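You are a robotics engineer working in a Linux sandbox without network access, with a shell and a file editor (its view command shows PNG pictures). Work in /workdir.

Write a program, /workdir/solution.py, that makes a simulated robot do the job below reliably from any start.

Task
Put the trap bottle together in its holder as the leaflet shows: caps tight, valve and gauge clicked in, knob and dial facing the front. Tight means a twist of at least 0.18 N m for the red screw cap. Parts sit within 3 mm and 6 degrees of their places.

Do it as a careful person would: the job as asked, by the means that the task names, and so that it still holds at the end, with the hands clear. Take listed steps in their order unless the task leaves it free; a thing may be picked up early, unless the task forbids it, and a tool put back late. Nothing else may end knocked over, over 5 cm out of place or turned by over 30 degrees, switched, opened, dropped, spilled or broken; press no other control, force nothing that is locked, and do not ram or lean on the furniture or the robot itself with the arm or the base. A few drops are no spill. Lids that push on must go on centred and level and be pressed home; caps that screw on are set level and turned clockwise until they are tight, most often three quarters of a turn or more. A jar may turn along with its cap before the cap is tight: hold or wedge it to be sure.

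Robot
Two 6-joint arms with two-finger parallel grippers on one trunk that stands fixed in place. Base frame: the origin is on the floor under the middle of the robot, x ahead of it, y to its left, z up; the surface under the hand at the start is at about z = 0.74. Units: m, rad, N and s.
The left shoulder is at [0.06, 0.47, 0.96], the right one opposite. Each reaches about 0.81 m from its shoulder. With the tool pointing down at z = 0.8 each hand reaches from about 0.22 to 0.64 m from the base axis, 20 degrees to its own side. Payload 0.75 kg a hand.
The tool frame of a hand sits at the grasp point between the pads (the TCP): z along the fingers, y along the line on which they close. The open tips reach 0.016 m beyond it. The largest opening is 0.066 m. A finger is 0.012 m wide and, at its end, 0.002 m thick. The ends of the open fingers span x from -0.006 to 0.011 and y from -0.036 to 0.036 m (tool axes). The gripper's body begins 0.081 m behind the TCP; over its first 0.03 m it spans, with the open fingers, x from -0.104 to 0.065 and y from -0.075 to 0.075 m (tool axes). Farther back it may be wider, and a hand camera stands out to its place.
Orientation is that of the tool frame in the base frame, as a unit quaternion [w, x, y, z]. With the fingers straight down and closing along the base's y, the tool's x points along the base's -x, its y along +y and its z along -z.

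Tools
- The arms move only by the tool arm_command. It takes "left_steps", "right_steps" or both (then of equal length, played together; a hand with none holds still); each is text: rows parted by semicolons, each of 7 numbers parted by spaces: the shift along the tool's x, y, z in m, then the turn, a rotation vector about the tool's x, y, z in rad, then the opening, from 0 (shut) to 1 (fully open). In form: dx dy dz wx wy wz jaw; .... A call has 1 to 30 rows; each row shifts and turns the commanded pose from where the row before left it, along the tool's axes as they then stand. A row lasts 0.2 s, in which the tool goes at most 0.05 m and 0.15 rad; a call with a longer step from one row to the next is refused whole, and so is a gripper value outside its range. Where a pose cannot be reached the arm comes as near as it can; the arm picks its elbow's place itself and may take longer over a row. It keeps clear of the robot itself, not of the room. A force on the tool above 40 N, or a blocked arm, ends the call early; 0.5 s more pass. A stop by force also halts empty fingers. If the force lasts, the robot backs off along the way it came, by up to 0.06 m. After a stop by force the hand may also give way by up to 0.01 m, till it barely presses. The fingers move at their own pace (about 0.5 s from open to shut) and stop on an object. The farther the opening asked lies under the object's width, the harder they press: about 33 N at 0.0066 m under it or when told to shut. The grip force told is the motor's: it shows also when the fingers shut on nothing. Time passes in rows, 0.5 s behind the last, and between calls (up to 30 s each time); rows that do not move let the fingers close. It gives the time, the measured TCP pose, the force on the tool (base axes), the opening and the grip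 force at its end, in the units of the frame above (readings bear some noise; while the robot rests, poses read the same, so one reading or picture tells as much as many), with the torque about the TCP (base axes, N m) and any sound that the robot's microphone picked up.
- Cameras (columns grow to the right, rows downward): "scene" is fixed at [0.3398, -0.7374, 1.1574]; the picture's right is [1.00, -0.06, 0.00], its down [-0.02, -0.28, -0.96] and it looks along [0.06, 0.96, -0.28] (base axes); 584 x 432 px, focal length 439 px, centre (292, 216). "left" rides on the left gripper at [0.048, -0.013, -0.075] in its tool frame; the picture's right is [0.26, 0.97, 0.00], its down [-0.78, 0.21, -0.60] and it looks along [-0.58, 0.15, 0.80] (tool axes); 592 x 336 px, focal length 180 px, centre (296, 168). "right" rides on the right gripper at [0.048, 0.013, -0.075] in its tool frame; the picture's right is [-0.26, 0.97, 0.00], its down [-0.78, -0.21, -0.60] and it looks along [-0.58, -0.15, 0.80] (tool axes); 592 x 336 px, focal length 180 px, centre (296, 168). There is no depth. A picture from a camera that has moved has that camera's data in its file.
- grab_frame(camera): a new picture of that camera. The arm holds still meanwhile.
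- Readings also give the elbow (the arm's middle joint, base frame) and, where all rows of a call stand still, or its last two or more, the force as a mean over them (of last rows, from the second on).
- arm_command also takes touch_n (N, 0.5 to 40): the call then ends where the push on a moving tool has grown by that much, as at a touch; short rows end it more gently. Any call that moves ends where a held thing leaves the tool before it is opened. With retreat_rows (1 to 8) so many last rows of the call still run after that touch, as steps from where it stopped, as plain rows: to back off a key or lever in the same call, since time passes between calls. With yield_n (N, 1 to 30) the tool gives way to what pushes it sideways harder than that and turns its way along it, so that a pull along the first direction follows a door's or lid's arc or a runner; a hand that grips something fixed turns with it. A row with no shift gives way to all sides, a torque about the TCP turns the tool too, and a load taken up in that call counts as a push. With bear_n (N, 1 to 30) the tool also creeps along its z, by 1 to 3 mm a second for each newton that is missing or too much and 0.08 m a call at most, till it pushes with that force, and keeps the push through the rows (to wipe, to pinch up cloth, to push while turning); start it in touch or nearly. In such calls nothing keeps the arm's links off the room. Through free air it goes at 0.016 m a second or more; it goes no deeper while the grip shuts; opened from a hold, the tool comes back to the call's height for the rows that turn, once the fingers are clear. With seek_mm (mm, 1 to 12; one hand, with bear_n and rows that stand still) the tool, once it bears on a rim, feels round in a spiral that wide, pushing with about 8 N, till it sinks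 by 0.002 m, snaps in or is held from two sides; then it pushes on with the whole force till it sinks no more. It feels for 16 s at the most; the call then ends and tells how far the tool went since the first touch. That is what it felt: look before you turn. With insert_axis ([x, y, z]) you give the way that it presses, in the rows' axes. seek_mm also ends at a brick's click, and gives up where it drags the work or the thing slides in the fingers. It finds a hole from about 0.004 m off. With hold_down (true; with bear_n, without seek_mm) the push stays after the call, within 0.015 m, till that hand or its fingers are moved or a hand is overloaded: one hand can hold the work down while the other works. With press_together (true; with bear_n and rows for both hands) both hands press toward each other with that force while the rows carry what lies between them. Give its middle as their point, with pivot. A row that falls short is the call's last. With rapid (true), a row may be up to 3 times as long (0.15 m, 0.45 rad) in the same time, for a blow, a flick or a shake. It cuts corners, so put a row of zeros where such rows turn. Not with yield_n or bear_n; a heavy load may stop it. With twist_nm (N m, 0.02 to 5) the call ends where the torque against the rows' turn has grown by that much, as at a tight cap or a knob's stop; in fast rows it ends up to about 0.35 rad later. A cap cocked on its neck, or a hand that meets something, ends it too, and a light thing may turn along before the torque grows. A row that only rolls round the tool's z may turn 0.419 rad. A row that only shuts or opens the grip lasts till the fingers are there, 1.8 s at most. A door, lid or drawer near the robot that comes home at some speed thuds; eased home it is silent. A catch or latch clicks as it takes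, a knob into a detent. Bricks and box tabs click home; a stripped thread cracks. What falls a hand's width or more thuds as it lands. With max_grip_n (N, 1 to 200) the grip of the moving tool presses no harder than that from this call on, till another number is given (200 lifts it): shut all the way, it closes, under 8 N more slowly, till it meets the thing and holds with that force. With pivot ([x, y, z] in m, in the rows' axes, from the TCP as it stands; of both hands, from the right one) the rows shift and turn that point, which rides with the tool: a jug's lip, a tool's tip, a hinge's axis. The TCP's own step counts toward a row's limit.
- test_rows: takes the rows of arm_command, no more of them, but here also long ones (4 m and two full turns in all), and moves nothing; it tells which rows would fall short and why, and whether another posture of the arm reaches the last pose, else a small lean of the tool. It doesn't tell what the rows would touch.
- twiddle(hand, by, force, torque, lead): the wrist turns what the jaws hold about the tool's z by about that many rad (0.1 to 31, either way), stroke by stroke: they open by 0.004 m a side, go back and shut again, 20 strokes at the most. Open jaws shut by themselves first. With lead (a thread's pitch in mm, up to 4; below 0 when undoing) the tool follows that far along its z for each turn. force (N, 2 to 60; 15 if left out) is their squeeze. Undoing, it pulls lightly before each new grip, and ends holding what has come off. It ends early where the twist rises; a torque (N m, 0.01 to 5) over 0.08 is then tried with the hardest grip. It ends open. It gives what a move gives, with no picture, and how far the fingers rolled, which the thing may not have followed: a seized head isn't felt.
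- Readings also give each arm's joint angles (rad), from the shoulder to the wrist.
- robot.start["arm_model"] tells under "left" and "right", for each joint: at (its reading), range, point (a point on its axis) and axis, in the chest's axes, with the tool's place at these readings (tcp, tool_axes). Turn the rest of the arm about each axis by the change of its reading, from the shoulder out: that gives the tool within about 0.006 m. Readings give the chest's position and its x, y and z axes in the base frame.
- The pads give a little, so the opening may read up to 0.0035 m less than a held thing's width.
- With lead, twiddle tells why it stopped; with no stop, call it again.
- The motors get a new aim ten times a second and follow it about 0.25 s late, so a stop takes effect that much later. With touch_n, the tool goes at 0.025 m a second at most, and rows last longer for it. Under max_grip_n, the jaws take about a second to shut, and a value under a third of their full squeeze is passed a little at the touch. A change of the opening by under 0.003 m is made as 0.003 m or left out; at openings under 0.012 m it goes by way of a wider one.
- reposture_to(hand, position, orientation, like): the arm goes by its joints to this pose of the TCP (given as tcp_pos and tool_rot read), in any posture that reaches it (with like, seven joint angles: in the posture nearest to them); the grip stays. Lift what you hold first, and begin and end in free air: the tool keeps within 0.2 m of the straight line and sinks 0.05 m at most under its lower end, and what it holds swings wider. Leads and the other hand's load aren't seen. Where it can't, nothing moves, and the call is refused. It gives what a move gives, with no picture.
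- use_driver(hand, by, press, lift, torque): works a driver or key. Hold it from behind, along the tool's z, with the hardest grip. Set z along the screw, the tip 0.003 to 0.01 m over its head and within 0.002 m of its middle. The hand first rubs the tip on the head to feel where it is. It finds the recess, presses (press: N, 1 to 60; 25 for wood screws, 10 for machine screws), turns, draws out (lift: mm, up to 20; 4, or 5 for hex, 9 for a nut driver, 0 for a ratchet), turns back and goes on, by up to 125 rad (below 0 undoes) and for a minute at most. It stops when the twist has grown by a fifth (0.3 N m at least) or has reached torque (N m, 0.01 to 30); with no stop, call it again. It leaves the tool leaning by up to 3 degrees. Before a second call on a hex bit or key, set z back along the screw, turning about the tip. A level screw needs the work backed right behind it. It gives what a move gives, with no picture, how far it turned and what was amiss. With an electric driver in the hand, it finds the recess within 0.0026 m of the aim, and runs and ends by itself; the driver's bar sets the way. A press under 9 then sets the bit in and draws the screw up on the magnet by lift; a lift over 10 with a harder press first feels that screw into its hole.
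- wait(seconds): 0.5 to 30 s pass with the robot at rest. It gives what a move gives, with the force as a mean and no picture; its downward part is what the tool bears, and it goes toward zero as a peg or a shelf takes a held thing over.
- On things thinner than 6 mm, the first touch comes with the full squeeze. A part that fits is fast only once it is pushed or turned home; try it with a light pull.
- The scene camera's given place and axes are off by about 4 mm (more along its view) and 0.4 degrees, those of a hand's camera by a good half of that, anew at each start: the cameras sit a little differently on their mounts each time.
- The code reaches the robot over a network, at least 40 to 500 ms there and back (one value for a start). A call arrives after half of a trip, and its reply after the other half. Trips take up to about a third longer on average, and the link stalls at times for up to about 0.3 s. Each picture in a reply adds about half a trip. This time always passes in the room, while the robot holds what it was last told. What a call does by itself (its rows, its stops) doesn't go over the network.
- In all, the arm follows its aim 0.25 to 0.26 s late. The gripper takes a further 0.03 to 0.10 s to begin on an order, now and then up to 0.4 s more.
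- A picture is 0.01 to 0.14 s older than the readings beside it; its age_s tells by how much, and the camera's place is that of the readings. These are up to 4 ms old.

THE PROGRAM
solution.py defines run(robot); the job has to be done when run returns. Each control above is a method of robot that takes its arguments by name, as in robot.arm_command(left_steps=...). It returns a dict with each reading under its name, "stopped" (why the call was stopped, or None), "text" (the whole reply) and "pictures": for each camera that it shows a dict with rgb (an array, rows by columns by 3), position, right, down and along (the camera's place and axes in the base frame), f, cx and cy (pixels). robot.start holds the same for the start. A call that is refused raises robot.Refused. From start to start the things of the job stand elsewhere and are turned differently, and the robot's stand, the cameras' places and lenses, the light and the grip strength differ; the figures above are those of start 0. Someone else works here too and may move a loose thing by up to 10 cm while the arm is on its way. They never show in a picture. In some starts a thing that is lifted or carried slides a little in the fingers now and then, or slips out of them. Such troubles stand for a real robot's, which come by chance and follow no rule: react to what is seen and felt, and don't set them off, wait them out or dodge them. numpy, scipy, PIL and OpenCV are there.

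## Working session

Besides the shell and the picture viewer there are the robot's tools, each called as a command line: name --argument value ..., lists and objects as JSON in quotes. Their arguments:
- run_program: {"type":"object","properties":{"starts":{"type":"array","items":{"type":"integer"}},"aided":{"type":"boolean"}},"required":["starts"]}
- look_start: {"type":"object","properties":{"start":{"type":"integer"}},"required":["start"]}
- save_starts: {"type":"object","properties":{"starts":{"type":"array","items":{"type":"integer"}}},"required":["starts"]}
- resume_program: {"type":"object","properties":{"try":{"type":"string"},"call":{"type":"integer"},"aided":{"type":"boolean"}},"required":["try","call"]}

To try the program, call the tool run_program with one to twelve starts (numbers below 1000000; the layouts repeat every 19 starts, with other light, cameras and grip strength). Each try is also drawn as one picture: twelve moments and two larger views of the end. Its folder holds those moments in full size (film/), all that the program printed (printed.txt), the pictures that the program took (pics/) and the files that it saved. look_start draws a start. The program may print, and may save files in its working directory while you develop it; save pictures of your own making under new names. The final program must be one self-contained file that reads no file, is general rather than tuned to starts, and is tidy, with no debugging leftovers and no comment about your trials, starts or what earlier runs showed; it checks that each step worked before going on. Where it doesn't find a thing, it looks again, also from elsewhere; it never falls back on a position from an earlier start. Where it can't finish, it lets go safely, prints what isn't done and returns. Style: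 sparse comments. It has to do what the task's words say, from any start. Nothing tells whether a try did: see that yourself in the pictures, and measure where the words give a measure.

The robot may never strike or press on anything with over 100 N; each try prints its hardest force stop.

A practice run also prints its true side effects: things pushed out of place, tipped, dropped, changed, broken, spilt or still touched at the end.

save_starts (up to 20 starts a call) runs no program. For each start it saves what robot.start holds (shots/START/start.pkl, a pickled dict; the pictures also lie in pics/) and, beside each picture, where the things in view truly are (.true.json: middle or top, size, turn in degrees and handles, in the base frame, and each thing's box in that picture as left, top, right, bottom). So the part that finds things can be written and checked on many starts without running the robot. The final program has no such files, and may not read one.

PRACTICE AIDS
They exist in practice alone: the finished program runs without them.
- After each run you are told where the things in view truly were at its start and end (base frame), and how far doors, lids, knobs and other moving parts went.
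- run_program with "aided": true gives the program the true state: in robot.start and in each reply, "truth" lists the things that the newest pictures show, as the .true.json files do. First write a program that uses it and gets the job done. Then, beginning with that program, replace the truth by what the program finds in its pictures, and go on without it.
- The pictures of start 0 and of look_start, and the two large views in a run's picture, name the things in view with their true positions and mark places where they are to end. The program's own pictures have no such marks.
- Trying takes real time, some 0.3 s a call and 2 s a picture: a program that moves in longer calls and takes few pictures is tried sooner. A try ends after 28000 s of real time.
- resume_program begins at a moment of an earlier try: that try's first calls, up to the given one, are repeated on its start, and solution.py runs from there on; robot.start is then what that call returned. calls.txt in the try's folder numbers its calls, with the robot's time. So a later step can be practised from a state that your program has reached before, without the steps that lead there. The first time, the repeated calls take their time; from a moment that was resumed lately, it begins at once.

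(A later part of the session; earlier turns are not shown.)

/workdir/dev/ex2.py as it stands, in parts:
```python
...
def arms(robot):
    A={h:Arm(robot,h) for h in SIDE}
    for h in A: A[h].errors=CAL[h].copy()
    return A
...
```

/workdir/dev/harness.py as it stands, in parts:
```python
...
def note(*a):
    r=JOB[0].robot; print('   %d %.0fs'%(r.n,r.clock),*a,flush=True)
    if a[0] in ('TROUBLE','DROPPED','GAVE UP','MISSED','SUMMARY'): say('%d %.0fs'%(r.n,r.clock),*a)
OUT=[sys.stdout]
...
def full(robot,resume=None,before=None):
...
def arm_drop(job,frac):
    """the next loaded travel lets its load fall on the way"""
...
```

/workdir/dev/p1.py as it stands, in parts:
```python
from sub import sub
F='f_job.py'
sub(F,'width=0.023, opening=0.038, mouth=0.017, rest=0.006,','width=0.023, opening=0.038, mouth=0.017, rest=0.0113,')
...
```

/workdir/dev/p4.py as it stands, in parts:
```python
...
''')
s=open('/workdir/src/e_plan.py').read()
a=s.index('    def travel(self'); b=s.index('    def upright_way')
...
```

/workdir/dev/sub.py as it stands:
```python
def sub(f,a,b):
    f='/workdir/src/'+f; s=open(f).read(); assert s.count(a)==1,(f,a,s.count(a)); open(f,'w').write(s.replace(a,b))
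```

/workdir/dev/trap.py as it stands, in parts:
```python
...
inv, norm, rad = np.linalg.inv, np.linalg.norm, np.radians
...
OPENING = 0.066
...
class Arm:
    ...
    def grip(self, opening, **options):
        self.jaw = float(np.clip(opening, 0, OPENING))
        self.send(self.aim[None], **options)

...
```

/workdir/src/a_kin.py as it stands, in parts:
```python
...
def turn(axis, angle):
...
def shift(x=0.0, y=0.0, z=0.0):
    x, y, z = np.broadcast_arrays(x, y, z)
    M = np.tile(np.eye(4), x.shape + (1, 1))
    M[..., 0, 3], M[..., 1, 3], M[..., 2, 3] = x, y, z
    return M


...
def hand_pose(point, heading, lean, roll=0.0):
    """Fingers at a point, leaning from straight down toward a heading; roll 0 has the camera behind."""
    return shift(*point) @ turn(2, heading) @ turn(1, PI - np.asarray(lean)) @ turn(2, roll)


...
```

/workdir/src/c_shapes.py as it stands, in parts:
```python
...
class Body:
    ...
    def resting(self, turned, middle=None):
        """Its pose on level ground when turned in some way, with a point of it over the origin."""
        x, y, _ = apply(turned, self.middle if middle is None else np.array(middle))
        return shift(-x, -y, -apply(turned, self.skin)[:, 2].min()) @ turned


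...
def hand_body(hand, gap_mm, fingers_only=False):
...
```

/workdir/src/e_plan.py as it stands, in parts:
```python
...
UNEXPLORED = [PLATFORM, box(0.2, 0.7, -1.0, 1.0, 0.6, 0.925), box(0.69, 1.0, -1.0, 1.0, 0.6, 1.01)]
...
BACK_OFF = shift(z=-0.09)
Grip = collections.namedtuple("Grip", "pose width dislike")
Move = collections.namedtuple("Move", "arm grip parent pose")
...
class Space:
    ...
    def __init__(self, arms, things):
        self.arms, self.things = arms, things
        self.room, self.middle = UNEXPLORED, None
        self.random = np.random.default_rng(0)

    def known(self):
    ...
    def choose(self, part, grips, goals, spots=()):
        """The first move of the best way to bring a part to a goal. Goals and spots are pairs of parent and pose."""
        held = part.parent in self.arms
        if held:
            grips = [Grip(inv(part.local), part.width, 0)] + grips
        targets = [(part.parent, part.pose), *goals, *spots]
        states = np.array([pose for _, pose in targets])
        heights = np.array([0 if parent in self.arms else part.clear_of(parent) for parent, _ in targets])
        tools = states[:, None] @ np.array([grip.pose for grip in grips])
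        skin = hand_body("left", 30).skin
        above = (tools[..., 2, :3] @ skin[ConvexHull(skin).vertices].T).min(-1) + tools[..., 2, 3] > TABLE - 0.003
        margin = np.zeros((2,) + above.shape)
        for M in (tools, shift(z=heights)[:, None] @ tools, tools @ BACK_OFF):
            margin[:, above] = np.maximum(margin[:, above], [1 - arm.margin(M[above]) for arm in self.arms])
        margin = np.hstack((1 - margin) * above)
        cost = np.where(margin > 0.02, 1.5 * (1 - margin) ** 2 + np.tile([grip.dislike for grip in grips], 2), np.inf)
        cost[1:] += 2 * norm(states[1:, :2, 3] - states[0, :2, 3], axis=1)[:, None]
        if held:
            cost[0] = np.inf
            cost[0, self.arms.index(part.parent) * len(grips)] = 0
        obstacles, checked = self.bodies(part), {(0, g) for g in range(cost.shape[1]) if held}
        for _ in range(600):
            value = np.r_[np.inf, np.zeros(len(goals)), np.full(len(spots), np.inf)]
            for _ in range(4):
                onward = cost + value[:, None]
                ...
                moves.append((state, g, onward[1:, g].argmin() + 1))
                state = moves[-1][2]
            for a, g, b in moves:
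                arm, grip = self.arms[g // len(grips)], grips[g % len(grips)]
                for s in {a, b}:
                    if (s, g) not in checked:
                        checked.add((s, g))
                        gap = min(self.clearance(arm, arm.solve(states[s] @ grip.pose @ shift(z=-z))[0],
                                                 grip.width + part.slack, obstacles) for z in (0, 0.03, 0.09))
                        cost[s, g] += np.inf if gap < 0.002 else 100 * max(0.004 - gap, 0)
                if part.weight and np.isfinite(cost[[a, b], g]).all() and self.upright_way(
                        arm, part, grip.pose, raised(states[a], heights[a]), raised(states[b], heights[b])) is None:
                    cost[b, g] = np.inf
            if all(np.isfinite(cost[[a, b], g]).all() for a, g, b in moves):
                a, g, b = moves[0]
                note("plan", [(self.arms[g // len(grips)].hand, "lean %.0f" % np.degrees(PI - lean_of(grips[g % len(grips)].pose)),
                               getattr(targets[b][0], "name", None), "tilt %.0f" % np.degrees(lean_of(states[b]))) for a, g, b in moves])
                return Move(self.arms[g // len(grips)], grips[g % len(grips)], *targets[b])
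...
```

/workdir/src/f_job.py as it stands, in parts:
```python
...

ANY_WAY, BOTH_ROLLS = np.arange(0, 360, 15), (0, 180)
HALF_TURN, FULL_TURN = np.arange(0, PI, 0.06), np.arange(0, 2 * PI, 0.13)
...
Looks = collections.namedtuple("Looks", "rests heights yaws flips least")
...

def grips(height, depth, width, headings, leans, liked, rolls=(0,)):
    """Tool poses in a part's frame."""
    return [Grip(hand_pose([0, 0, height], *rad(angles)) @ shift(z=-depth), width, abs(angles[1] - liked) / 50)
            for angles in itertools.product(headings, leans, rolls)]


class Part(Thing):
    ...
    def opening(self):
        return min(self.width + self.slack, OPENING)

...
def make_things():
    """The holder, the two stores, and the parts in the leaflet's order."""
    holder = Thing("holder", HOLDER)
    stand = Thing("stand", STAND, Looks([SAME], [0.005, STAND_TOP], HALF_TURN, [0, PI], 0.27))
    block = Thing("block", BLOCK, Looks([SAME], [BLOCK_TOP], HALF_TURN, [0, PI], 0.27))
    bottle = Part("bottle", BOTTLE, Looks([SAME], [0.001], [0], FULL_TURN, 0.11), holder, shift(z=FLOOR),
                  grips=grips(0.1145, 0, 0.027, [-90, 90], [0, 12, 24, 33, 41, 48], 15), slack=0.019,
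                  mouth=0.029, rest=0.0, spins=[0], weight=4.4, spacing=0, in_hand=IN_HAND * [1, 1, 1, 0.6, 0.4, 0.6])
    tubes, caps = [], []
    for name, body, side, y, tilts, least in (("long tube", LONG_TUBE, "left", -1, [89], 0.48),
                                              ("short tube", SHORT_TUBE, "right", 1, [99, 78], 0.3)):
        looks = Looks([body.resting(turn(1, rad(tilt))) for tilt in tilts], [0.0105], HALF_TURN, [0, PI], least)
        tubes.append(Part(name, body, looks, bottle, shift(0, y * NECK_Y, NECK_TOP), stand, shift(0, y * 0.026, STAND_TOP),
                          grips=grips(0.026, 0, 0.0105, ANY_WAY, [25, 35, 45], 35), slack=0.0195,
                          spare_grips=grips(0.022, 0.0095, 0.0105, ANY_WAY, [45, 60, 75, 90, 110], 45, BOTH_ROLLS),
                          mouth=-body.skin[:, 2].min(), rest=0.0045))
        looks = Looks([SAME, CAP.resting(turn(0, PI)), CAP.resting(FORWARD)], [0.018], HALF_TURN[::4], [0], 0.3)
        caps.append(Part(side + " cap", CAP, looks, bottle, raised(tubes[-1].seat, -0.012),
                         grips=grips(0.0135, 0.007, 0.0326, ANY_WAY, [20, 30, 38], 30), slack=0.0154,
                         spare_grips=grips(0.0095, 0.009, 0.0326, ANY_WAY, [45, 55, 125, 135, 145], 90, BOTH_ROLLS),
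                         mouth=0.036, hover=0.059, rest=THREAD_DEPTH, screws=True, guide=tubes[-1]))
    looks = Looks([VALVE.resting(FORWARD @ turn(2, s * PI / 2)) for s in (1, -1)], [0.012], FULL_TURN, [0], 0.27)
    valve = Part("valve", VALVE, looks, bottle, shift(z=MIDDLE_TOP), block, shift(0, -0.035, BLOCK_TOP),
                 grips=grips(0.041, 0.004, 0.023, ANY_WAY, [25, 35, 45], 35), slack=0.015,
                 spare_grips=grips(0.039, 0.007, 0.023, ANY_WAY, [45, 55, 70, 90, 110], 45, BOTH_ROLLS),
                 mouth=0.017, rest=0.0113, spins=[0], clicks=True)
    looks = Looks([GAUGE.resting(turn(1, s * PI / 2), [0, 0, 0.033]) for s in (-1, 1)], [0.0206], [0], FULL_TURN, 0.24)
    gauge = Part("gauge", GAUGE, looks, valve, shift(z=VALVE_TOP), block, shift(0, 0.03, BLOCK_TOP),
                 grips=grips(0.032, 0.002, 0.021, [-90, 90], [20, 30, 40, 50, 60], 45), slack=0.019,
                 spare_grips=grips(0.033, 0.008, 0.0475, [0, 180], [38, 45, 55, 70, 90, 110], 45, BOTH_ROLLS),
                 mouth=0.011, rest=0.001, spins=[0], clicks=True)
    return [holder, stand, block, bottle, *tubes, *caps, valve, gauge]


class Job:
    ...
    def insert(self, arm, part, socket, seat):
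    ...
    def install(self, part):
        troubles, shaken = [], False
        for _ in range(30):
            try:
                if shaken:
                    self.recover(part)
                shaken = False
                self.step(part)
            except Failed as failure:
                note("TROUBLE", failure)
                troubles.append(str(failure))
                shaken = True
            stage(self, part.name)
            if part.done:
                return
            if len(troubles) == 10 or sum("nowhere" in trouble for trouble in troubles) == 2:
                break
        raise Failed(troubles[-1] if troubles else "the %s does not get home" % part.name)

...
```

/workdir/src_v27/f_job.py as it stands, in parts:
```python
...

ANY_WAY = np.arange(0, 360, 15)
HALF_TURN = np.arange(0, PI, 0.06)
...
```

```bash
cd /workdir/dev && cat > p6.py <<'EOF'
from sub import sub
F,E='f_job.py','e_plan.py'
sub(E,'"pose width dislike"','"pose width opening dislike"')
sub(E,'grips = [Grip(inv(part.local), part.width, 0)] + grips','grips = [part.grip._replace(pose=inv(part.local), dislike=0)] + grips')
sub(E,'''[0],
                                                 grip.width + part.slack, obstacles) for z in (0, 0.03, 0.09))''','''[0], grip.opening, obstacles)
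                                  for z in (0, 0.03, 0.09))''')
sub(E,'hand_body("left", 30).skin','hand_body("left", 20).skin')
sub(F,'''def grips(height, depth, width, headings, leans, liked, rolls=(0,)):
    """Tool poses in a part's frame."""
    return [Grip(hand_pose([0, 0, height], *rad(angles)) @ shift(z=-depth), width, abs(angles[1] - liked) / 50)
            for angles in itertools.product(headings, leans, rolls)]
''','''def grips(height, depth, width, opening, headings, leans, liked):
    """Tool poses in the frame of an upright part."""
    return [Grip(hand_pose([0, 0, height], rad(heading), rad(lean)) @ shift(z=-depth), width, opening, abs(lean - liked) / 50)
            for heading in headings for lean in leans]


def spare(at, depth, width, headings=ANY_WAY, leans=(45, 55, 70, 90, 110, 125, 135), dislike=0.0):
    """Grips with the very tips, for a part that has fallen over."""
    return [Grip(at @ hand_pose([0, 0, 0], *rad(angles)) @ shift(z=-depth), width, width + 0.013, dislike + angles[1] / 200)
            for angles in itertools.product(headings, leans, (0, 180))]
''')
sub(F,'ANY_WAY, BOTH_ROLLS = np.arange(0, 360, 15), (0, 180)','ANY_WAY = np.arange(0, 360, 15)')
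sub(F,'return min(self.width + self.slack, OPENING)','return self.grip.opening')
sub(F,'grips=grips(0.1145, 0, 0.027, [-90, 90], [0, 12, 24, 33, 41, 48], 15), slack=0.019,','grips=grips(0.1145, 0, 0.027, 0.046, [-90, 90], [0, 12, 24, 33, 41, 48], 15),')
sub(F,'''grips=grips(0.026, 0, 0.0105, ANY_WAY, [25, 35, 45], 35), slack=0.0195,
                          spare_grips=grips(0.022, 0.0095, 0.0105, ANY_WAY, [45, 60, 75, 90, 110], 45, BOTH_ROLLS),
                          mouth=-body.skin[:, 2].min(), rest=0.0045))''','''grips=grips(0.026, 0, 0.0105, 0.03, ANY_WAY, [25, 35, 45], 35), mouth=length, rest=0.0045,
                          spare_grips=spare(shift(z=0.022), 0.0095, 0.0105)
                          + [g for z in np.arange(0.022, length, 0.04) for g in spare(shift(z=-z), 0.0105, 0.0075, dislike=1)]))''')
sub(F,'''        looks = Looks([body.resting(turn(1, rad(tilt)))''','''        length = -body.skin[:, 2].min()
        looks = Looks([body.resting(turn(1, rad(tilt)))''')
sub(F,'''grips=grips(0.0135, 0.007, 0.0326, ANY_WAY, [20, 30, 38], 30), slack=0.0154,
                         spare_grips=grips(0.0095, 0.009, 0.0326, ANY_WAY, [45, 55, 125, 135, 145], 90, BOTH_ROLLS),''',
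'''grips=grips(0.0135, 0.007, 0.0326, 0.048, ANY_WAY, [20, 30, 38], 30),
                         spare_grips=spare(shift(z=0.0095), 0.009, 0.0326, leans=(10, 45, 55, 70, 90, 110, 125, 135, 145, 165)),''')
sub(F,'''grips=grips(0.041, 0.004, 0.023, ANY_WAY, [25, 35, 45], 35), slack=0.015,
                 spare_grips=grips(0.039, 0.007, 0.023, ANY_WAY, [45, 55, 70, 90, 110], 45, BOTH_ROLLS),''',
'''grips=grips(0.041, 0.004, 0.023, 0.038, ANY_WAY, [25, 35, 45], 35),
                 spare_grips=spare(shift(z=0.04), 0.009, 0.023) + spare(shift(z=-0.01), 0.009, 0.018, leans=(45, 65, 90), dislike=1),''')
sub(F,'''grips=grips(0.032, 0.002, 0.021, [-90, 90], [20, 30, 40, 50, 60], 45), slack=0.019,
                 spare_grips=grips(0.033, 0.008, 0.0475, [0, 180], [38, 45, 55, 70, 90, 110], 45, BOTH_ROLLS),''',
'''grips=grips(0.032, 0.002, 0.021, 0.04, [-90, 90], [20, 30, 40, 50, 60], 45),
                 spare_grips=[g for a in range(-50, 51, 25)
                              for g in spare(shift(z=0.033) @ turn(0, rad(a)), 0.008, 0.0475, (0, 180), dislike=abs(a) / 50)],''')
EOF
python p6.py && python build.py && sed -i '/^job=setup(18)/d' t23.py && (timeout 560 python t23.py 1 24 > /tmp/o1 2>&1 & timeout 560 python t23.py 2 48 > /tmp/o2 2>&1; wait); cat /tmp/o1 /tmp/o2
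```

```text
1 short tube r0 at [102.5  73.2] z-dir -68 gap 40 1s no way to bring the short tube to its place
16 short tube r1 at [63.9 53.8] z-dir -74 gap 6 1s no way to bring the short tube to its place
{'long tube': '4/4', 'short tube': '2/4', 'cap': '8/8', 'valve': '4/4', 'gauge': '4/4'}
15 long tube r0 at [-56.   60.2] z-dir 33 gap 3 10s l90:bench89>l70:bottl0 no free way for the left arm
4 short tube r0 at [142.7  13.3] z-dir 20 gap 30 1s no way to bring the short tube to its place
10 right cap r2 at [-126.1  -28.4] z-dir 147 gap 10 2s no way to bring the right cap to its place
17 gauge r0 at [108.8 -60.4] z-dir 147 gap 36 0s no way to bring the gauge to its place
14 left cap r1 at [ -7.9 141.2] z-dir -29 gap 1 5s no way to bring the left cap to its place
13 short tube r1 at [100.3  20.5] z-dir -97 gap 27 1s no way to bring the short tube to its place
15 left cap r1 at [101.7  84.8] z-dir 20 gap 40 11s l145:bench180>l125:bench90>l45:bottl0 no free way for the left arm
17 valve r0 at [68.8 81.2] z-dir -137 gap 8 1s no way to bring the valve to its place
{'long tube': '7/8', 'short tube': '6/8', 'cap': '13/16', 'valve': '7/8', 'gauge': '7/8'}
```

```bash
cd /workdir/dev && cat > p7.py <<'EOF'
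from sub import sub
F,E='f_job.py','e_plan.py'
sub(E,'''        cost[1:] += 2 * norm(''','''        cost += self.restless * self.random.random(cost.shape[1])
        cost[1:] += 2 * norm(''')
sub(E,'''        self.room, self.middle = UNEXPLORED, None
''','''        self.room, self.middle = UNEXPLORED, None
        self.restless = 0.0  # How far chance sways the choice of a grip, so that one that failed is not tried for ever.
''')
sub(F,'''        for _ in range(30):
            try:
''','''        for _ in range(30):
            self.space.restless = 0.5 * max(len(troubles) - 1, 0)
            try:
''')
EOF
python p7.py && python build.py && cat >> harness.py <<'EOF'
def dropping(robot,names=None,lo=0.05,hi=0.9):
    def before(job,p):
        job.space.__dict__.pop('travel',None)
        if p is not job.bottle and (names is None or any(n in p.name for n in names)):
            arm_drop(job,np.random.default_rng(int(abs(job.arms[0].errors[0])*1e8)+job.robot.n).uniform(lo,hi))
    full(robot,before=before)
EOF
cat > ../solution.py <<'EOF'
import sys; sys.path.insert(0,'/workdir/dev')
from harness import *
def run(robot): dropping(robot)
EOF
sed -i "s/if a\[0\] in ('TROUBLE','DROPPED','GAVE UP','MISSED','SUMMARY'): say/if a[0] in ('TROUBLE','GAVE UP','MISSED','SUMMARY') and 'let fall' not in str(a[1]): say/" harness.py; grep -n "let fall" harness.py | cut -c1-80
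```

```text
60:    if a[0] in ('TROUBLE','GAVE UP','MISSED','SUMMARY') and 'let fall' not in
131:            arm.grip(arm.gap+0.012); arm.grip(0); raise Failed('let fall')
```

run_program --starts '[76,78,79,80,82,84,86,87,90,94]' --aided true

```text
start 76: the program crashed; ended at 176 s after 111 calls; force stops 0; side effects: none; picture: runs/029_start76/film.png
truly, at the start (base frame, m): three-neck bottle middle [0.486, -0.144, 0.81], turned 141.0 degrees; long dip tube middle [0.581, 0.229, 0.833], turned -95.0 degrees; short outlet tube middle [0.577, 0.177, 0.876], turned -95.0 degrees; red screw cap middle [0.328, 0.199, 0.749], turned -49.0 degrees; red screw cap middle [0.393, 0.218, 0.749], turned -49.0 degrees; vent valve middle [0.305, -0.025, 0.782], turned -97.0 degrees; vacuum gauge middle [0.305, -0.091, 0.789], turned -97.0 degrees; fitting block middle [0.309, -0.061, 0.753], turned -97.0 degrees; tube stand middle [0.579, 0.203, 0.806], turned -95.0 degrees; orange lead middle [0.359, -0.302, 0.743]; orange plug middle [0.451, -0.374, 0.746], turned 90.0 degrees; orange lead middle [0.359, -0.397, 0.743]; orange plug middle [0.451, -0.421, 0.746], turned 90.0 degrees
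truly, at the end (base frame, m): three-neck bottle middle [0.47, 0.09, 0.816], turned -91.0 degrees; long dip tube middle [0.581, 0.229, 0.833], turned -95.0 degrees; short outlet tube middle [0.577, 0.177, 0.876], turned -95.0 degrees; red screw cap middle [0.328, 0.199, 0.749], turned -49.0 degrees; red screw cap middle [0.393, 0.218, 0.749], turned -49.0 degrees; vent valve middle [0.305, -0.025, 0.782], turned -97.0 degrees; vacuum gauge middle [0.305, -0.091, 0.789], turned -97.0 degrees; tube stand middle [0.579, 0.203, 0.806], turned -95.0 degrees; orange lead middle [0.359, -0.492, 0.743]; orange plug middle [0.451, -0.516, 0.746], turned 90.0 degrees; orange plug middle [0.451, -0.469, 0.746], turned 90.0 degrees; orange lead middle [0.359, -0.397, 0.743]; orange plug middle [0.451, -0.421, 0.746], turned 90.0 degrees; orange plug middle [0.451, -0.374, 0.746], turned 90.0 degrees; leaflet middle [0.771, -0.013, 0.873], turned -79.0 degrees; orange lead middle [0.359, -0.302, 0.743]
75 133s TROUBLE the left arm was stopped: stopped in row 6 (left hand): the arm was blocked; the commanded pose is now the measured one
done bottle 69
111 176s GAVE UP long tube AttributeError("Can't get local object 'arm_drop.<locals>.travel'")
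Traceback (most recent call last):
  File "/workdir/dev/harness.py", line 112, in full
    try: job.install(p); note('DONE',p.name); say('done',p.name,job.robot.n-n)
         ~~~~~~~~~~~^^^
  File "/workdir/dev/trap.py", line 1655, in install
    self.step(part)
    ~~~~~~~~~^^^^^^
  File "/workdir/dev/trap.py", line 1643, in step
    self.fetch(part)
    ~~~~~~~~~~^^^^^^
  File "/workdir/dev/trap.py", line 1446, in fetch
    arm = self.take(self.decide(part), part)
  File "/workdir/dev/trap.py", line 1436, in take
    self.reach(arm, part, part.grip.pose)
    ~~~~~~~~~~^^^^^^^^^^^^^^^^^^^^^^^^^^^
  File "/workdir/dev/trap.py", line 1421, in reach
    self.confirm(arm, part)
    ~~~~~~~~~~~~^^^^^^^^^^^
  File "/workdir/dev/harness.py", line 78, in g
    open('%s_%d.pkl'%(name,s.robot.n),'wb').write(dumps((s,list(VIEWS),part)))
                                                  ~~~~~^^^^^^^^^^^^^^^^^^^^^^
  File "/workdir/dev/harness.py", line 14, in dumps
    def dumps(o): b=io.BytesIO(); P(b).dump(o); return b.getvalue()
                                  ~~~~~~~~~^^^
AttributeError: Can't get local object 'arm_drop.<locals>.travel'

During handling of the above exception, another exception occurred:

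Traceback (most recent call last):
  File "solution.py", line 3, in run
    def run(robot): dropping(robot)
                    ~~~~~~~~^^^^^^^
  File "/workdir/dev/harness.py", line 140, in dropping
    full(robot,before=before)
    ~~~~^^^^^^^^^^^^^^^^^^^^^
  File "/workdir/dev/harness.py", line 115, in full
    open('fail_%d.pkl'%job.robot.n,'wb').write(dumps((job,list(VIEWS),[p])))
                                               ~~~~~^^^^^^^^^^^^^^^^^^^^^^^
  File "/workdir/dev/harness.py", line 14, in dumps
    def dumps(o): b=io.BytesIO(); P(b).dump(o); return b.getvalue()
                                  ~~~~~~~~~^^^
AttributeError: Can't get local object 'arm_drop.<locals>.travel'

start 78: the program crashed; ended at 142 s after 75 calls; force stops 0; side effects: none; picture: runs/029_start78/film.png
truly, at the start (base frame, m): three-neck bottle middle [0.599, -0.196, 0.81], turned 170.0 degrees; long dip tube middle [0.516, 0.19, 0.833], turned -85.0 degrees; short outlet tube middle [0.521, 0.139, 0.876], turned -85.0 degrees; red screw cap middle [0.404, 0.186, 0.749], turned -126.0 degrees; red screw cap middle [0.36, 0.005, 0.749], turned -18.0 degrees; vent valve middle [0.337, -0.096, 0.782], turned -87.0 degrees; vacuum gauge middle [0.348, -0.161, 0.789], turned -87.0 degrees; yellow vial middle [0.51, 0.715, 0.774], turned -90.0 degrees; blue vial middle [0.562, 0.715, 0.774], turned -90.0 degrees; fitting block middle [0.347, -0.131, 0.753], turned -87.0 degrees; vial block middle [0.588, 0.715, 0.749], turned -90.0 degrees; tap block middle [0.588, 0.65, 0.749], turned -90.0 degrees; red vial middle [0.614, 0.715, 0.774], turned -90.0 degrees; cartridge block middle [0.588, 0.585, 0.749], turned -90.0 degrees; valve part block middle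 [0.498, 0.9, 0.749], turned -90.0 degrees; green vial middle [0.666, 0.715, 0.774], turned -90.0 degrees
truly, at the end (base frame, m): three-neck bottle middle [0.519, -0.009, 0.816], turned -90.0 degrees; long dip tube middle [0.516, 0.19, 0.833], turned -85.0 degrees; short outlet tube middle [0.521, 0.139, 0.876], turned -85.0 degrees; red screw cap middle [0.404, 0.186, 0.749], turned -126.0 degrees; red screw cap middle [0.36, 0.005, 0.749], turned -18.0 degrees; vent valve middle [0.337, -0.096, 0.782], turned -87.0 degrees; vacuum gauge middle [0.348, -0.161, 0.789], turned -87.0 degrees; tube stand middle [0.518, 0.165, 0.806], turned -85.0 degrees; orange lead middle [0.409, -0.592, 0.743]; orange lead middle [0.409, -0.497, 0.743]; orange lead middle [0.409, -0.402, 0.743]; orange plug middle [0.501, -0.569, 0.746], turned 90.0 degrees; orange plug middle [0.501, -0.521, 0.746], turned 90.0 degrees; orange plug middle [0.501, -0.616, 0.746], turned 90.0 degrees; orange plug middle [0.501, -0.474, 0.746], turned 90.0 degrees; orange plug middle [0.501, -0.426, 0.746], turned 90.0 degrees
done bottle 33
75 142s GAVE UP long tube AttributeError("Can't get local object 'arm_drop.<locals>.travel'")
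Traceback (most recent call last):
  File "/workdir/dev/harness.py", line 112, in full
    try: job.install(p); note('DONE',p.name); say('done',p.name,job.robot.n-n)
         ~~~~~~~~~~~^^^
  File "/workdir/dev/trap.py", line 1655, in install
    self.step(part)
    ~~~~~~~~~^^^^^^
  File "/workdir/dev/trap.py", line 1643, in step
    self.fetch(part)
    ~~~~~~~~~~^^^^^^
  File "/workdir/dev/trap.py", line 1446, in fetch
    arm = self.take(self.decide(part), part)
  File "/workdir/dev/trap.py", line 1436, in take
    self.reach(arm, part, part.grip.pose)
    ~~~~~~~~~~^^^^^^^^^^^^^^^^^^^^^^^^^^^
  File "/workdir/dev/trap.py", line 1421, in reach
    self.confirm(arm, part)
    ~~~~~~~~~~~~^^^^^^^^^^^
  File "/workdir/dev/harness.py", line 78, in g
    open('%s_%d.pkl'%(name,s.robot.n),'wb').write(dumps((s,list(VIEWS),part)))
                                                  ~~~~~^^^^^^^^^^^^^^^^^^^^^^
  File "/workdir/dev/harness.py", line 14, in dumps
    def dumps(o): b=io.BytesIO(); P(b).dump(o); return b.getvalue()
                                  ~~~~~~~~~^^^
AttributeError: Can't get local object 'arm_drop.<locals>.travel'

During handling of the above exception, another exception occurred:

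Traceback (most recent call last):
  File "solution.py", line 3, in run
    def run(robot): dropping(robot)
                    ~~~~~~~~^^^^^^^
  File "/workdir/dev/harness.py", line 140, in dropping
    full(robot,before=before)
    ~~~~^^^^^^^^^^^^^^^^^^^^^
  File "/workdir/dev/harness.py", line 115, in full
    open('fail_%d.pkl'%job.robot.n,'wb').write(dumps((job,list(VIEWS),[p])))
                                               ~~~~~^^^^^^^^^^^^^^^^^^^^^^^
  File "/workdir/dev/harness.py", line 14, in dumps
    def dumps(o): b=io.BytesIO(); P(b).dump(o); return b.getvalue()
                                  ~~~~~~~~~^^^
AttributeError: Can't get local object 'arm_drop.<locals>.travel'

start 79: the program crashed; ended at 167 s after 93 calls; force stops 0; side effects: none; picture: runs/029_start79/film.png
truly, at the start (base frame, m): three-neck bottle middle [0.504, -0.19, 0.81], turned 75.0 degrees; long dip tube middle [0.568, 0.136, 0.833], turned -67.0 degrees; short outlet tube middle [0.588, 0.088, 0.876], turned -67.0 degrees; red screw cap middle [0.477, 0.236, 0.749], turned 33.0 degrees; red screw cap middle [0.374, 0.08, 0.749], turned -108.0 degrees; vent valve middle [0.31, -0.123, 0.782], turned -91.0 degrees; vacuum gauge middle [0.316, -0.188, 0.789], turned -91.0 degrees; fitting block middle [0.317, -0.158, 0.753], turned -91.0 degrees; orange lead middle [0.359, -0.352, 0.743]; orange plug middle [0.451, -0.329, 0.746], turned 90.0 degrees; yellow vial middle [0.46, 0.765, 0.774], turned -90.0 degrees; orange plug middle [0.451, -0.376, 0.746], turned 90.0 degrees; blue vial middle [0.512, 0.765, 0.774], turned -90.0 degrees; orange plug middle [0.451, -0.424, 0.746], turned 90.0 degrees; orange lead middle [0.359, -0.447, 0.743];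 tap block middle [0.538, 0.7, 0.749], turned -90.0 degrees
truly, at the end (base frame, m): three-neck bottle middle [0.469, 0.041, 0.816], turned -90.0 degrees; long dip tube middle [0.568, 0.136, 0.833], turned -67.0 degrees; short outlet tube middle [0.588, 0.088, 0.876], turned -67.0 degrees; red screw cap middle [0.477, 0.236, 0.749], turned 33.0 degrees; red screw cap middle [0.374, 0.08, 0.749], turned -108.0 degrees; vent valve middle [0.31, -0.123, 0.782], turned -91.0 degrees; vacuum gauge middle [0.316, -0.188, 0.789], turned -91.0 degrees; tube stand middle [0.578, 0.112, 0.806], turned -67.0 degrees; orange lead middle [0.359, -0.542, 0.743]; orange lead middle [0.359, -0.447, 0.743]; orange plug middle [0.451, -0.566, 0.746], turned 90.0 degrees; orange plug middle [0.451, -0.519, 0.746], turned 90.0 degrees; orange plug middle [0.451, -0.471, 0.746], turned 90.0 degrees; leaflet middle [0.775, -0.023, 0.873], turned -89.0 degrees; orange plug middle [0.451, -0.424, 0.746], turned 90.0 degrees; orange lead middle [0.359, -0.352, 0.743]
done bottle 51
93 167s GAVE UP long tube AttributeError("Can't get local object 'arm_drop.<locals>.travel'")
Traceback (most recent call last):
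  File "/workdir/dev/harness.py", line 112, in full
    try: job.install(p); note('DONE',p.name); say('done',p.name,job.robot.n-n)
         ~~~~~~~~~~~^^^
  File "/workdir/dev/trap.py", line 1655, in install
    self.step(part)
    ~~~~~~~~~^^^^^^
  File "/workdir/dev/trap.py", line 1643, in step
    self.fetch(part)
    ~~~~~~~~~~^^^^^^
  File "/workdir/dev/trap.py", line 1446, in fetch
    arm = self.take(self.decide(part), part)
  File "/workdir/dev/trap.py", line 1436, in take
    self.reach(arm, part, part.grip.pose)
    ~~~~~~~~~~^^^^^^^^^^^^^^^^^^^^^^^^^^^
  File "/workdir/dev/trap.py", line 1421, in reach
    self.confirm(arm, part)
    ~~~~~~~~~~~~^^^^^^^^^^^
  File "/workdir/dev/harness.py", line 78, in g
    open('%s_%d.pkl'%(name,s.robot.n),'wb').write(dumps((s,list(VIEWS),part)))
                                                  ~~~~~^^^^^^^^^^^^^^^^^^^^^^
  File "/workdir/dev/harness.py", line 14, in dumps
    def dumps(o): b=io.BytesIO(); P(b).dump(o); return b.getvalue()
                                  ~~~~~~~~~^^^
AttributeError: Can't get local object 'arm_drop.<locals>.travel'

During handling of the above exception, another exception occurred:

Traceback (most recent call last):
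  File "solution.py", line 3, in run
    def run(robot): dropping(robot)
                    ~~~~~~~~^^^^^^^
  File "/workdir/dev/harness.py", line 140, in dropping
    full(robot,before=before)
    ~~~~^^^^^^^^^^^^^^^^^^^^^
  File "/workdir/dev/harness.py", line 115, in full
    open('fail_%d.pkl'%job.robot.n,'wb').write(dumps((job,list(VIEWS),[p])))
                                               ~~~~~^^^^^^^^^^^^^^^^^^^^^^^
  File "/workdir/dev/harness.py", line 14, in dumps
    def dumps(o): b=io.BytesIO(); P(b).dump(o); return b.getvalue()
                                  ~~~~~~~~~^^^
AttributeError: Can't get local object 'arm_drop.<locals>.travel'

start 80: the program crashed; ended at 221 s after 146 calls; force stops 0; side effects: none; picture: runs/029_start80/film.png
truly, at the start (base frame, m): three-neck bottle middle [0.586, -0.018, 0.81], turned 53.0 degrees; long dip tube middle [0.633, 0.322, 0.833], turned -114.0 degrees; short outlet tube middle [0.611, 0.275, 0.876], turned -114.0 degrees; red screw cap middle [0.436, 0.422, 0.749], turned -99.0 degrees; red screw cap middle [0.467, 0.324, 0.749], turned -103.0 degrees; vent valve middle [0.376, 0.096, 0.782], turned -106.0 degrees; vacuum gauge middle [0.366, 0.031, 0.789], turned -106.0 degrees; fitting block middle [0.374, 0.06, 0.753], turned -106.0 degrees; orange lead middle [0.409, -0.202, 0.743]; orange plug middle [0.501, -0.179, 0.746], turned 90.0 degrees; orange plug middle [0.501, -0.226, 0.746], turned 90.0 degrees; orange lead middle [0.409, -0.297, 0.743]; tube stand middle [0.622, 0.299, 0.806], turned -114.0 degrees; orange plug middle [0.501, -0.274, 0.746], turned 90.0 degrees; orange plug middle [0.501, -0.321, 0.746], turned 90.0 degrees; orange lead middle [0.409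, -0.392, 0.743]
truly, at the end (base frame, m): three-neck bottle middle [0.52, 0.19, 0.816], turned -89.0 degrees; long dip tube middle [0.633, 0.322, 0.833], turned -114.0 degrees; short outlet tube middle [0.611, 0.275, 0.876], turned -114.0 degrees; red screw cap middle [0.436, 0.422, 0.749], turned -99.0 degrees; red screw cap middle [0.467, 0.324, 0.749], turned -103.0 degrees; vent valve middle [0.376, 0.096, 0.782], turned -106.0 degrees; vacuum gauge middle [0.366, 0.031, 0.789], turned -106.0 degrees; tube stand middle [0.622, 0.299, 0.806], turned -114.0 degrees; leaflet middle [0.841, 0.247, 0.873], turned -94.0 degrees; orange lead middle [0.409, -0.392, 0.743]; orange plug middle [0.501, -0.416, 0.746], turned 90.0 degrees; orange plug middle [0.501, -0.369, 0.746], turned 90.0 degrees; orange lead middle [0.409, -0.297, 0.743]; orange plug middle [0.501, -0.321, 0.746], turned 90.0 degrees; new diaphragm middle [0.437, -0.86, 0.758], turned -90.0 degrees; orange plug middle [0.501, -0.274, 0.746], turned 90.0 degrees
done bottle 104
146 221s GAVE UP long tube AttributeError("Can't get local object 'arm_drop.<locals>.travel'")
Traceback (most recent call last):
  File "/workdir/dev/harness.py", line 112, in full
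    try: job.install(p); note('DONE',p.name); say('done',p.name,job.robot.n-n)
         ~~~~~~~~~~~^^^
  File "/workdir/dev/trap.py", line 1655, in install
    self.step(part)
    ~~~~~~~~~^^^^^^
  File "/workdir/dev/trap.py", line 1643, in step
    self.fetch(part)
    ~~~~~~~~~~^^^^^^
  File "/workdir/dev/trap.py", line 1446, in fetch
    arm = self.take(self.decide(part), part)
  File "/workdir/dev/trap.py", line 1436, in take
    self.reach(arm, part, part.grip.pose)
    ~~~~~~~~~~^^^^^^^^^^^^^^^^^^^^^^^^^^^
  File "/workdir/dev/trap.py", line 1421, in reach
    self.confirm(arm, part)
    ~~~~~~~~~~~~^^^^^^^^^^^
  File "/workdir/dev/harness.py", line 78, in g
    open('%s_%d.pkl'%(name,s.robot.n),'wb').write(dumps((s,list(VIEWS),part)))
                                                  ~~~~~^^^^^^^^^^^^^^^^^^^^^^
  File "/workdir/dev/harness.py", line 14, in dumps
    def dumps(o): b=io.BytesIO(); P(b).dump(o); return b.getvalue()
                                  ~~~~~~~~~^^^
AttributeError: Can't get local object 'arm_drop.<locals>.travel'

During handling of the above exception, another exception occurred:

Traceback (most recent call last):
  File "solution.py", line 3, in run
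    def run(robot): dropping(robot)
                    ~~~~~~~~^^^^^^^
  File "/workdir/dev/harness.py", line 140, in dropping
    full(robot,before=before)
    ~~~~^^^^^^^^^^^^^^^^^^^^^
  File "/workdir/dev/harness.py", line 115, in full
    open('fail_%d.pkl'%job.robot.n,'wb').write(dumps((job,list(VIEWS),[p])))
                                               ~~~~~^^^^^^^^^^^^^^^^^^^^^^^
  File "/workdir/dev/harness.py", line 14, in dumps
    def dumps(o): b=io.BytesIO(); P(b).dump(o); return b.getvalue()
                                  ~~~~~~~~~^^^
AttributeError: Can't get local object 'arm_drop.<locals>.travel'

start 82: the program crashed; ended at 209 s after 105 calls; force stops 0; side effects: none; picture: runs/029_start82/film.png
truly, at the start (base frame, m): three-neck bottle middle [0.443, -0.209, 0.81], turned 14.0 degrees; long dip tube middle [0.54, 0.234, 0.833], turned -79.0 degrees; short outlet tube middle [0.55, 0.183, 0.876], turned -79.0 degrees; red screw cap middle [0.296, 0.21, 0.749], turned -158.0 degrees; red screw cap middle [0.382, 0.181, 0.749], turned -62.0 degrees; vent valve middle [0.361, 0.004, 0.782], turned -92.0 degrees; vacuum gauge middle [0.367, -0.061, 0.789], turned -92.0 degrees; fitting block middle [0.368, -0.031, 0.753], turned -92.0 degrees; yellow vial middle [0.46, 0.765, 0.774], turned -90.0 degrees; blue vial middle [0.512, 0.765, 0.774], turned -90.0 degrees; orange lead middle [0.359, -0.352, 0.743]; orange plug middle [0.451, -0.329, 0.746], turned 90.0 degrees; red vial middle [0.564, 0.765, 0.774], turned -90.0 degrees; vial block middle [0.538, 0.765, 0.749], turned -90.0 degrees; tap block middle [0.538, 0.7, 0.749], turned -90.0 degrees; orange plug middle [0.451, -0.376, 0.746], turned 90.0 degrees
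truly, at the end (base frame, m): three-neck bottle middle [0.47, 0.041, 0.816], turned -89.0 degrees; long dip tube middle [0.54, 0.234, 0.833], turned -79.0 degrees; short outlet tube middle [0.55, 0.183, 0.876], turned -79.0 degrees; red screw cap middle [0.296, 0.21, 0.749], turned -158.0 degrees; red screw cap middle [0.382, 0.181, 0.749], turned -62.0 degrees; vent valve middle [0.361, 0.004, 0.782], turned -92.0 degrees; vacuum gauge middle [0.367, -0.061, 0.789], turned -92.0 degrees; tube stand middle [0.545, 0.209, 0.806], turned -79.0 degrees; orange lead middle [0.359, -0.542, 0.743]; orange lead middle [0.359, -0.447, 0.743]; orange plug middle [0.451, -0.566, 0.746], turned 90.0 degrees; orange plug middle [0.451, -0.519, 0.746], turned 90.0 degrees; orange plug middle [0.451, -0.471, 0.746], turned 90.0 degrees; orange plug middle [0.451, -0.424, 0.746], turned 90.0 degrees; orange lead middle [0.359, -0.352, 0.743]; leaflet middle [0.793, 0.057, 0.873], turned -96.0 degrees
done bottle 63
105 209s GAVE UP long tube AttributeError("Can't get local object 'arm_drop.<locals>.travel'")
Traceback (most recent call last):
  File "/workdir/dev/harness.py", line 112, in full
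    try: job.install(p); note('DONE',p.name); say('done',p.name,job.robot.n-n)
         ~~~~~~~~~~~^^^
  File "/workdir/dev/trap.py", line 1655, in install
    self.step(part)
    ~~~~~~~~~^^^^^^
  File "/workdir/dev/trap.py", line 1643, in step
    self.fetch(part)
    ~~~~~~~~~~^^^^^^
  File "/workdir/dev/trap.py", line 1446, in fetch
    arm = self.take(self.decide(part), part)
  File "/workdir/dev/trap.py", line 1436, in take
    self.reach(arm, part, part.grip.pose)
    ~~~~~~~~~~^^^^^^^^^^^^^^^^^^^^^^^^^^^
  File "/workdir/dev/trap.py", line 1421, in reach
    self.confirm(arm, part)
    ~~~~~~~~~~~~^^^^^^^^^^^
  File "/workdir/dev/harness.py", line 78, in g
    open('%s_%d.pkl'%(name,s.robot.n),'wb').write(dumps((s,list(VIEWS),part)))
                                                  ~~~~~^^^^^^^^^^^^^^^^^^^^^^
  File "/workdir/dev/harness.py", line 14, in dumps
    def dumps(o): b=io.BytesIO(); P(b).dump(o); return b.getvalue()
                                  ~~~~~~~~~^^^
AttributeError: Can't get local object 'arm_drop.<locals>.travel'

During handling of the above exception, another exception occurred:

Traceback (most recent call last):
  File "solution.py", line 3, in run
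    def run(robot): dropping(robot)
                    ~~~~~~~~^^^^^^^
  File "/workdir/dev/harness.py", line 140, in dropping
    full(robot,before=before)
    ~~~~^^^^^^^^^^^^^^^^^^^^^
  File "/workdir/dev/harness.py", line 115, in full
    open('fail_%d.pkl'%job.robot.n,'wb').write(dumps((job,list(VIEWS),[p])))
                                               ~~~~~^^^^^^^^^^^^^^^^^^^^^^^
  File "/workdir/dev/harness.py", line 14, in dumps
    def dumps(o): b=io.BytesIO(); P(b).dump(o); return b.getvalue()
                                  ~~~~~~~~~^^^
AttributeError: Can't get local object 'arm_drop.<locals>.travel'

start 84: the program crashed; ended at 157 s after 92 calls; force stops 0; side effects: none; picture: runs/029_start84/film.png
truly, at the start (base frame, m): three-neck bottle middle [0.492, -0.156, 0.81], turned 124.0 degrees; long dip tube middle [0.514, 0.255, 0.833], turned -63.0 degrees; short outlet tube middle [0.537, 0.209, 0.876], turned -63.0 degrees; red screw cap middle [0.403, 0.237, 0.749], turned -87.0 degrees; red screw cap middle [0.341, -0.011, 0.749], turned -113.0 degrees; vent valve middle [0.34, -0.143, 0.782], turned -102.0 degrees; vacuum gauge middle [0.334, -0.208, 0.789], turned -102.0 degrees; fitting block middle [0.34, -0.179, 0.753], turned -102.0 degrees; orange plug middle [0.451, -0.329, 0.746], turned 90.0 degrees; orange lead middle [0.359, -0.352, 0.743]; orange plug middle [0.451, -0.375, 0.746], turned 90.0 degrees; yellow vial middle [0.46, 0.765, 0.774], turned -90.0 degrees; blue vial middle [0.512, 0.765, 0.774], turned -90.0 degrees; orange plug middle [0.451, -0.424, 0.746], turned 90.0 degrees; orange lead middle [0.359, -0.447, 0.743]; tap block middle [0.538, 0.7, 0.749], turned -90.0 degrees
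truly, at the end (base frame, m): three-neck bottle middle [0.469, 0.039, 0.816], turned -89.0 degrees; long dip tube middle [0.514, 0.255, 0.833], turned -63.0 degrees; short outlet tube middle [0.537, 0.209, 0.876], turned -63.0 degrees; red screw cap middle [0.403, 0.237, 0.749], turned -87.0 degrees; red screw cap middle [0.341, -0.011, 0.749], turned -113.0 degrees; vent valve middle [0.34, -0.143, 0.782], turned -102.0 degrees; vacuum gauge middle [0.334, -0.208, 0.789], turned -102.0 degrees; tube stand middle [0.526, 0.232, 0.806], turned -63.0 degrees; orange lead middle [0.359, -0.542, 0.743]; orange lead middle [0.359, -0.447, 0.743]; orange plug middle [0.451, -0.565, 0.746], turned 90.0 degrees; orange plug middle [0.451, -0.519, 0.746], turned 90.0 degrees; orange plug middle [0.451, -0.47, 0.746], turned 90.0 degrees; orange plug middle [0.451, -0.424, 0.746], turned 90.0 degrees; orange lead middle [0.359, -0.352, 0.743]; orange plug middle [0.451, -0.375, 0.746], turned 90.0 degrees
done bottle 50
92 156s GAVE UP long tube AttributeError("Can't get local object 'arm_drop.<locals>.travel'")
Traceback (most recent call last):
  File "/workdir/dev/harness.py", line 112, in full
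    try: job.install(p); note('DONE',p.name); say('done',p.name,job.robot.n-n)
         ~~~~~~~~~~~^^^
  File "/workdir/dev/trap.py", line 1655, in install
    self.step(part)
    ~~~~~~~~~^^^^^^
  File "/workdir/dev/trap.py", line 1643, in step
    self.fetch(part)
    ~~~~~~~~~~^^^^^^
  File "/workdir/dev/trap.py", line 1446, in fetch
    arm = self.take(self.decide(part), part)
  File "/workdir/dev/trap.py", line 1436, in take
    self.reach(arm, part, part.grip.pose)
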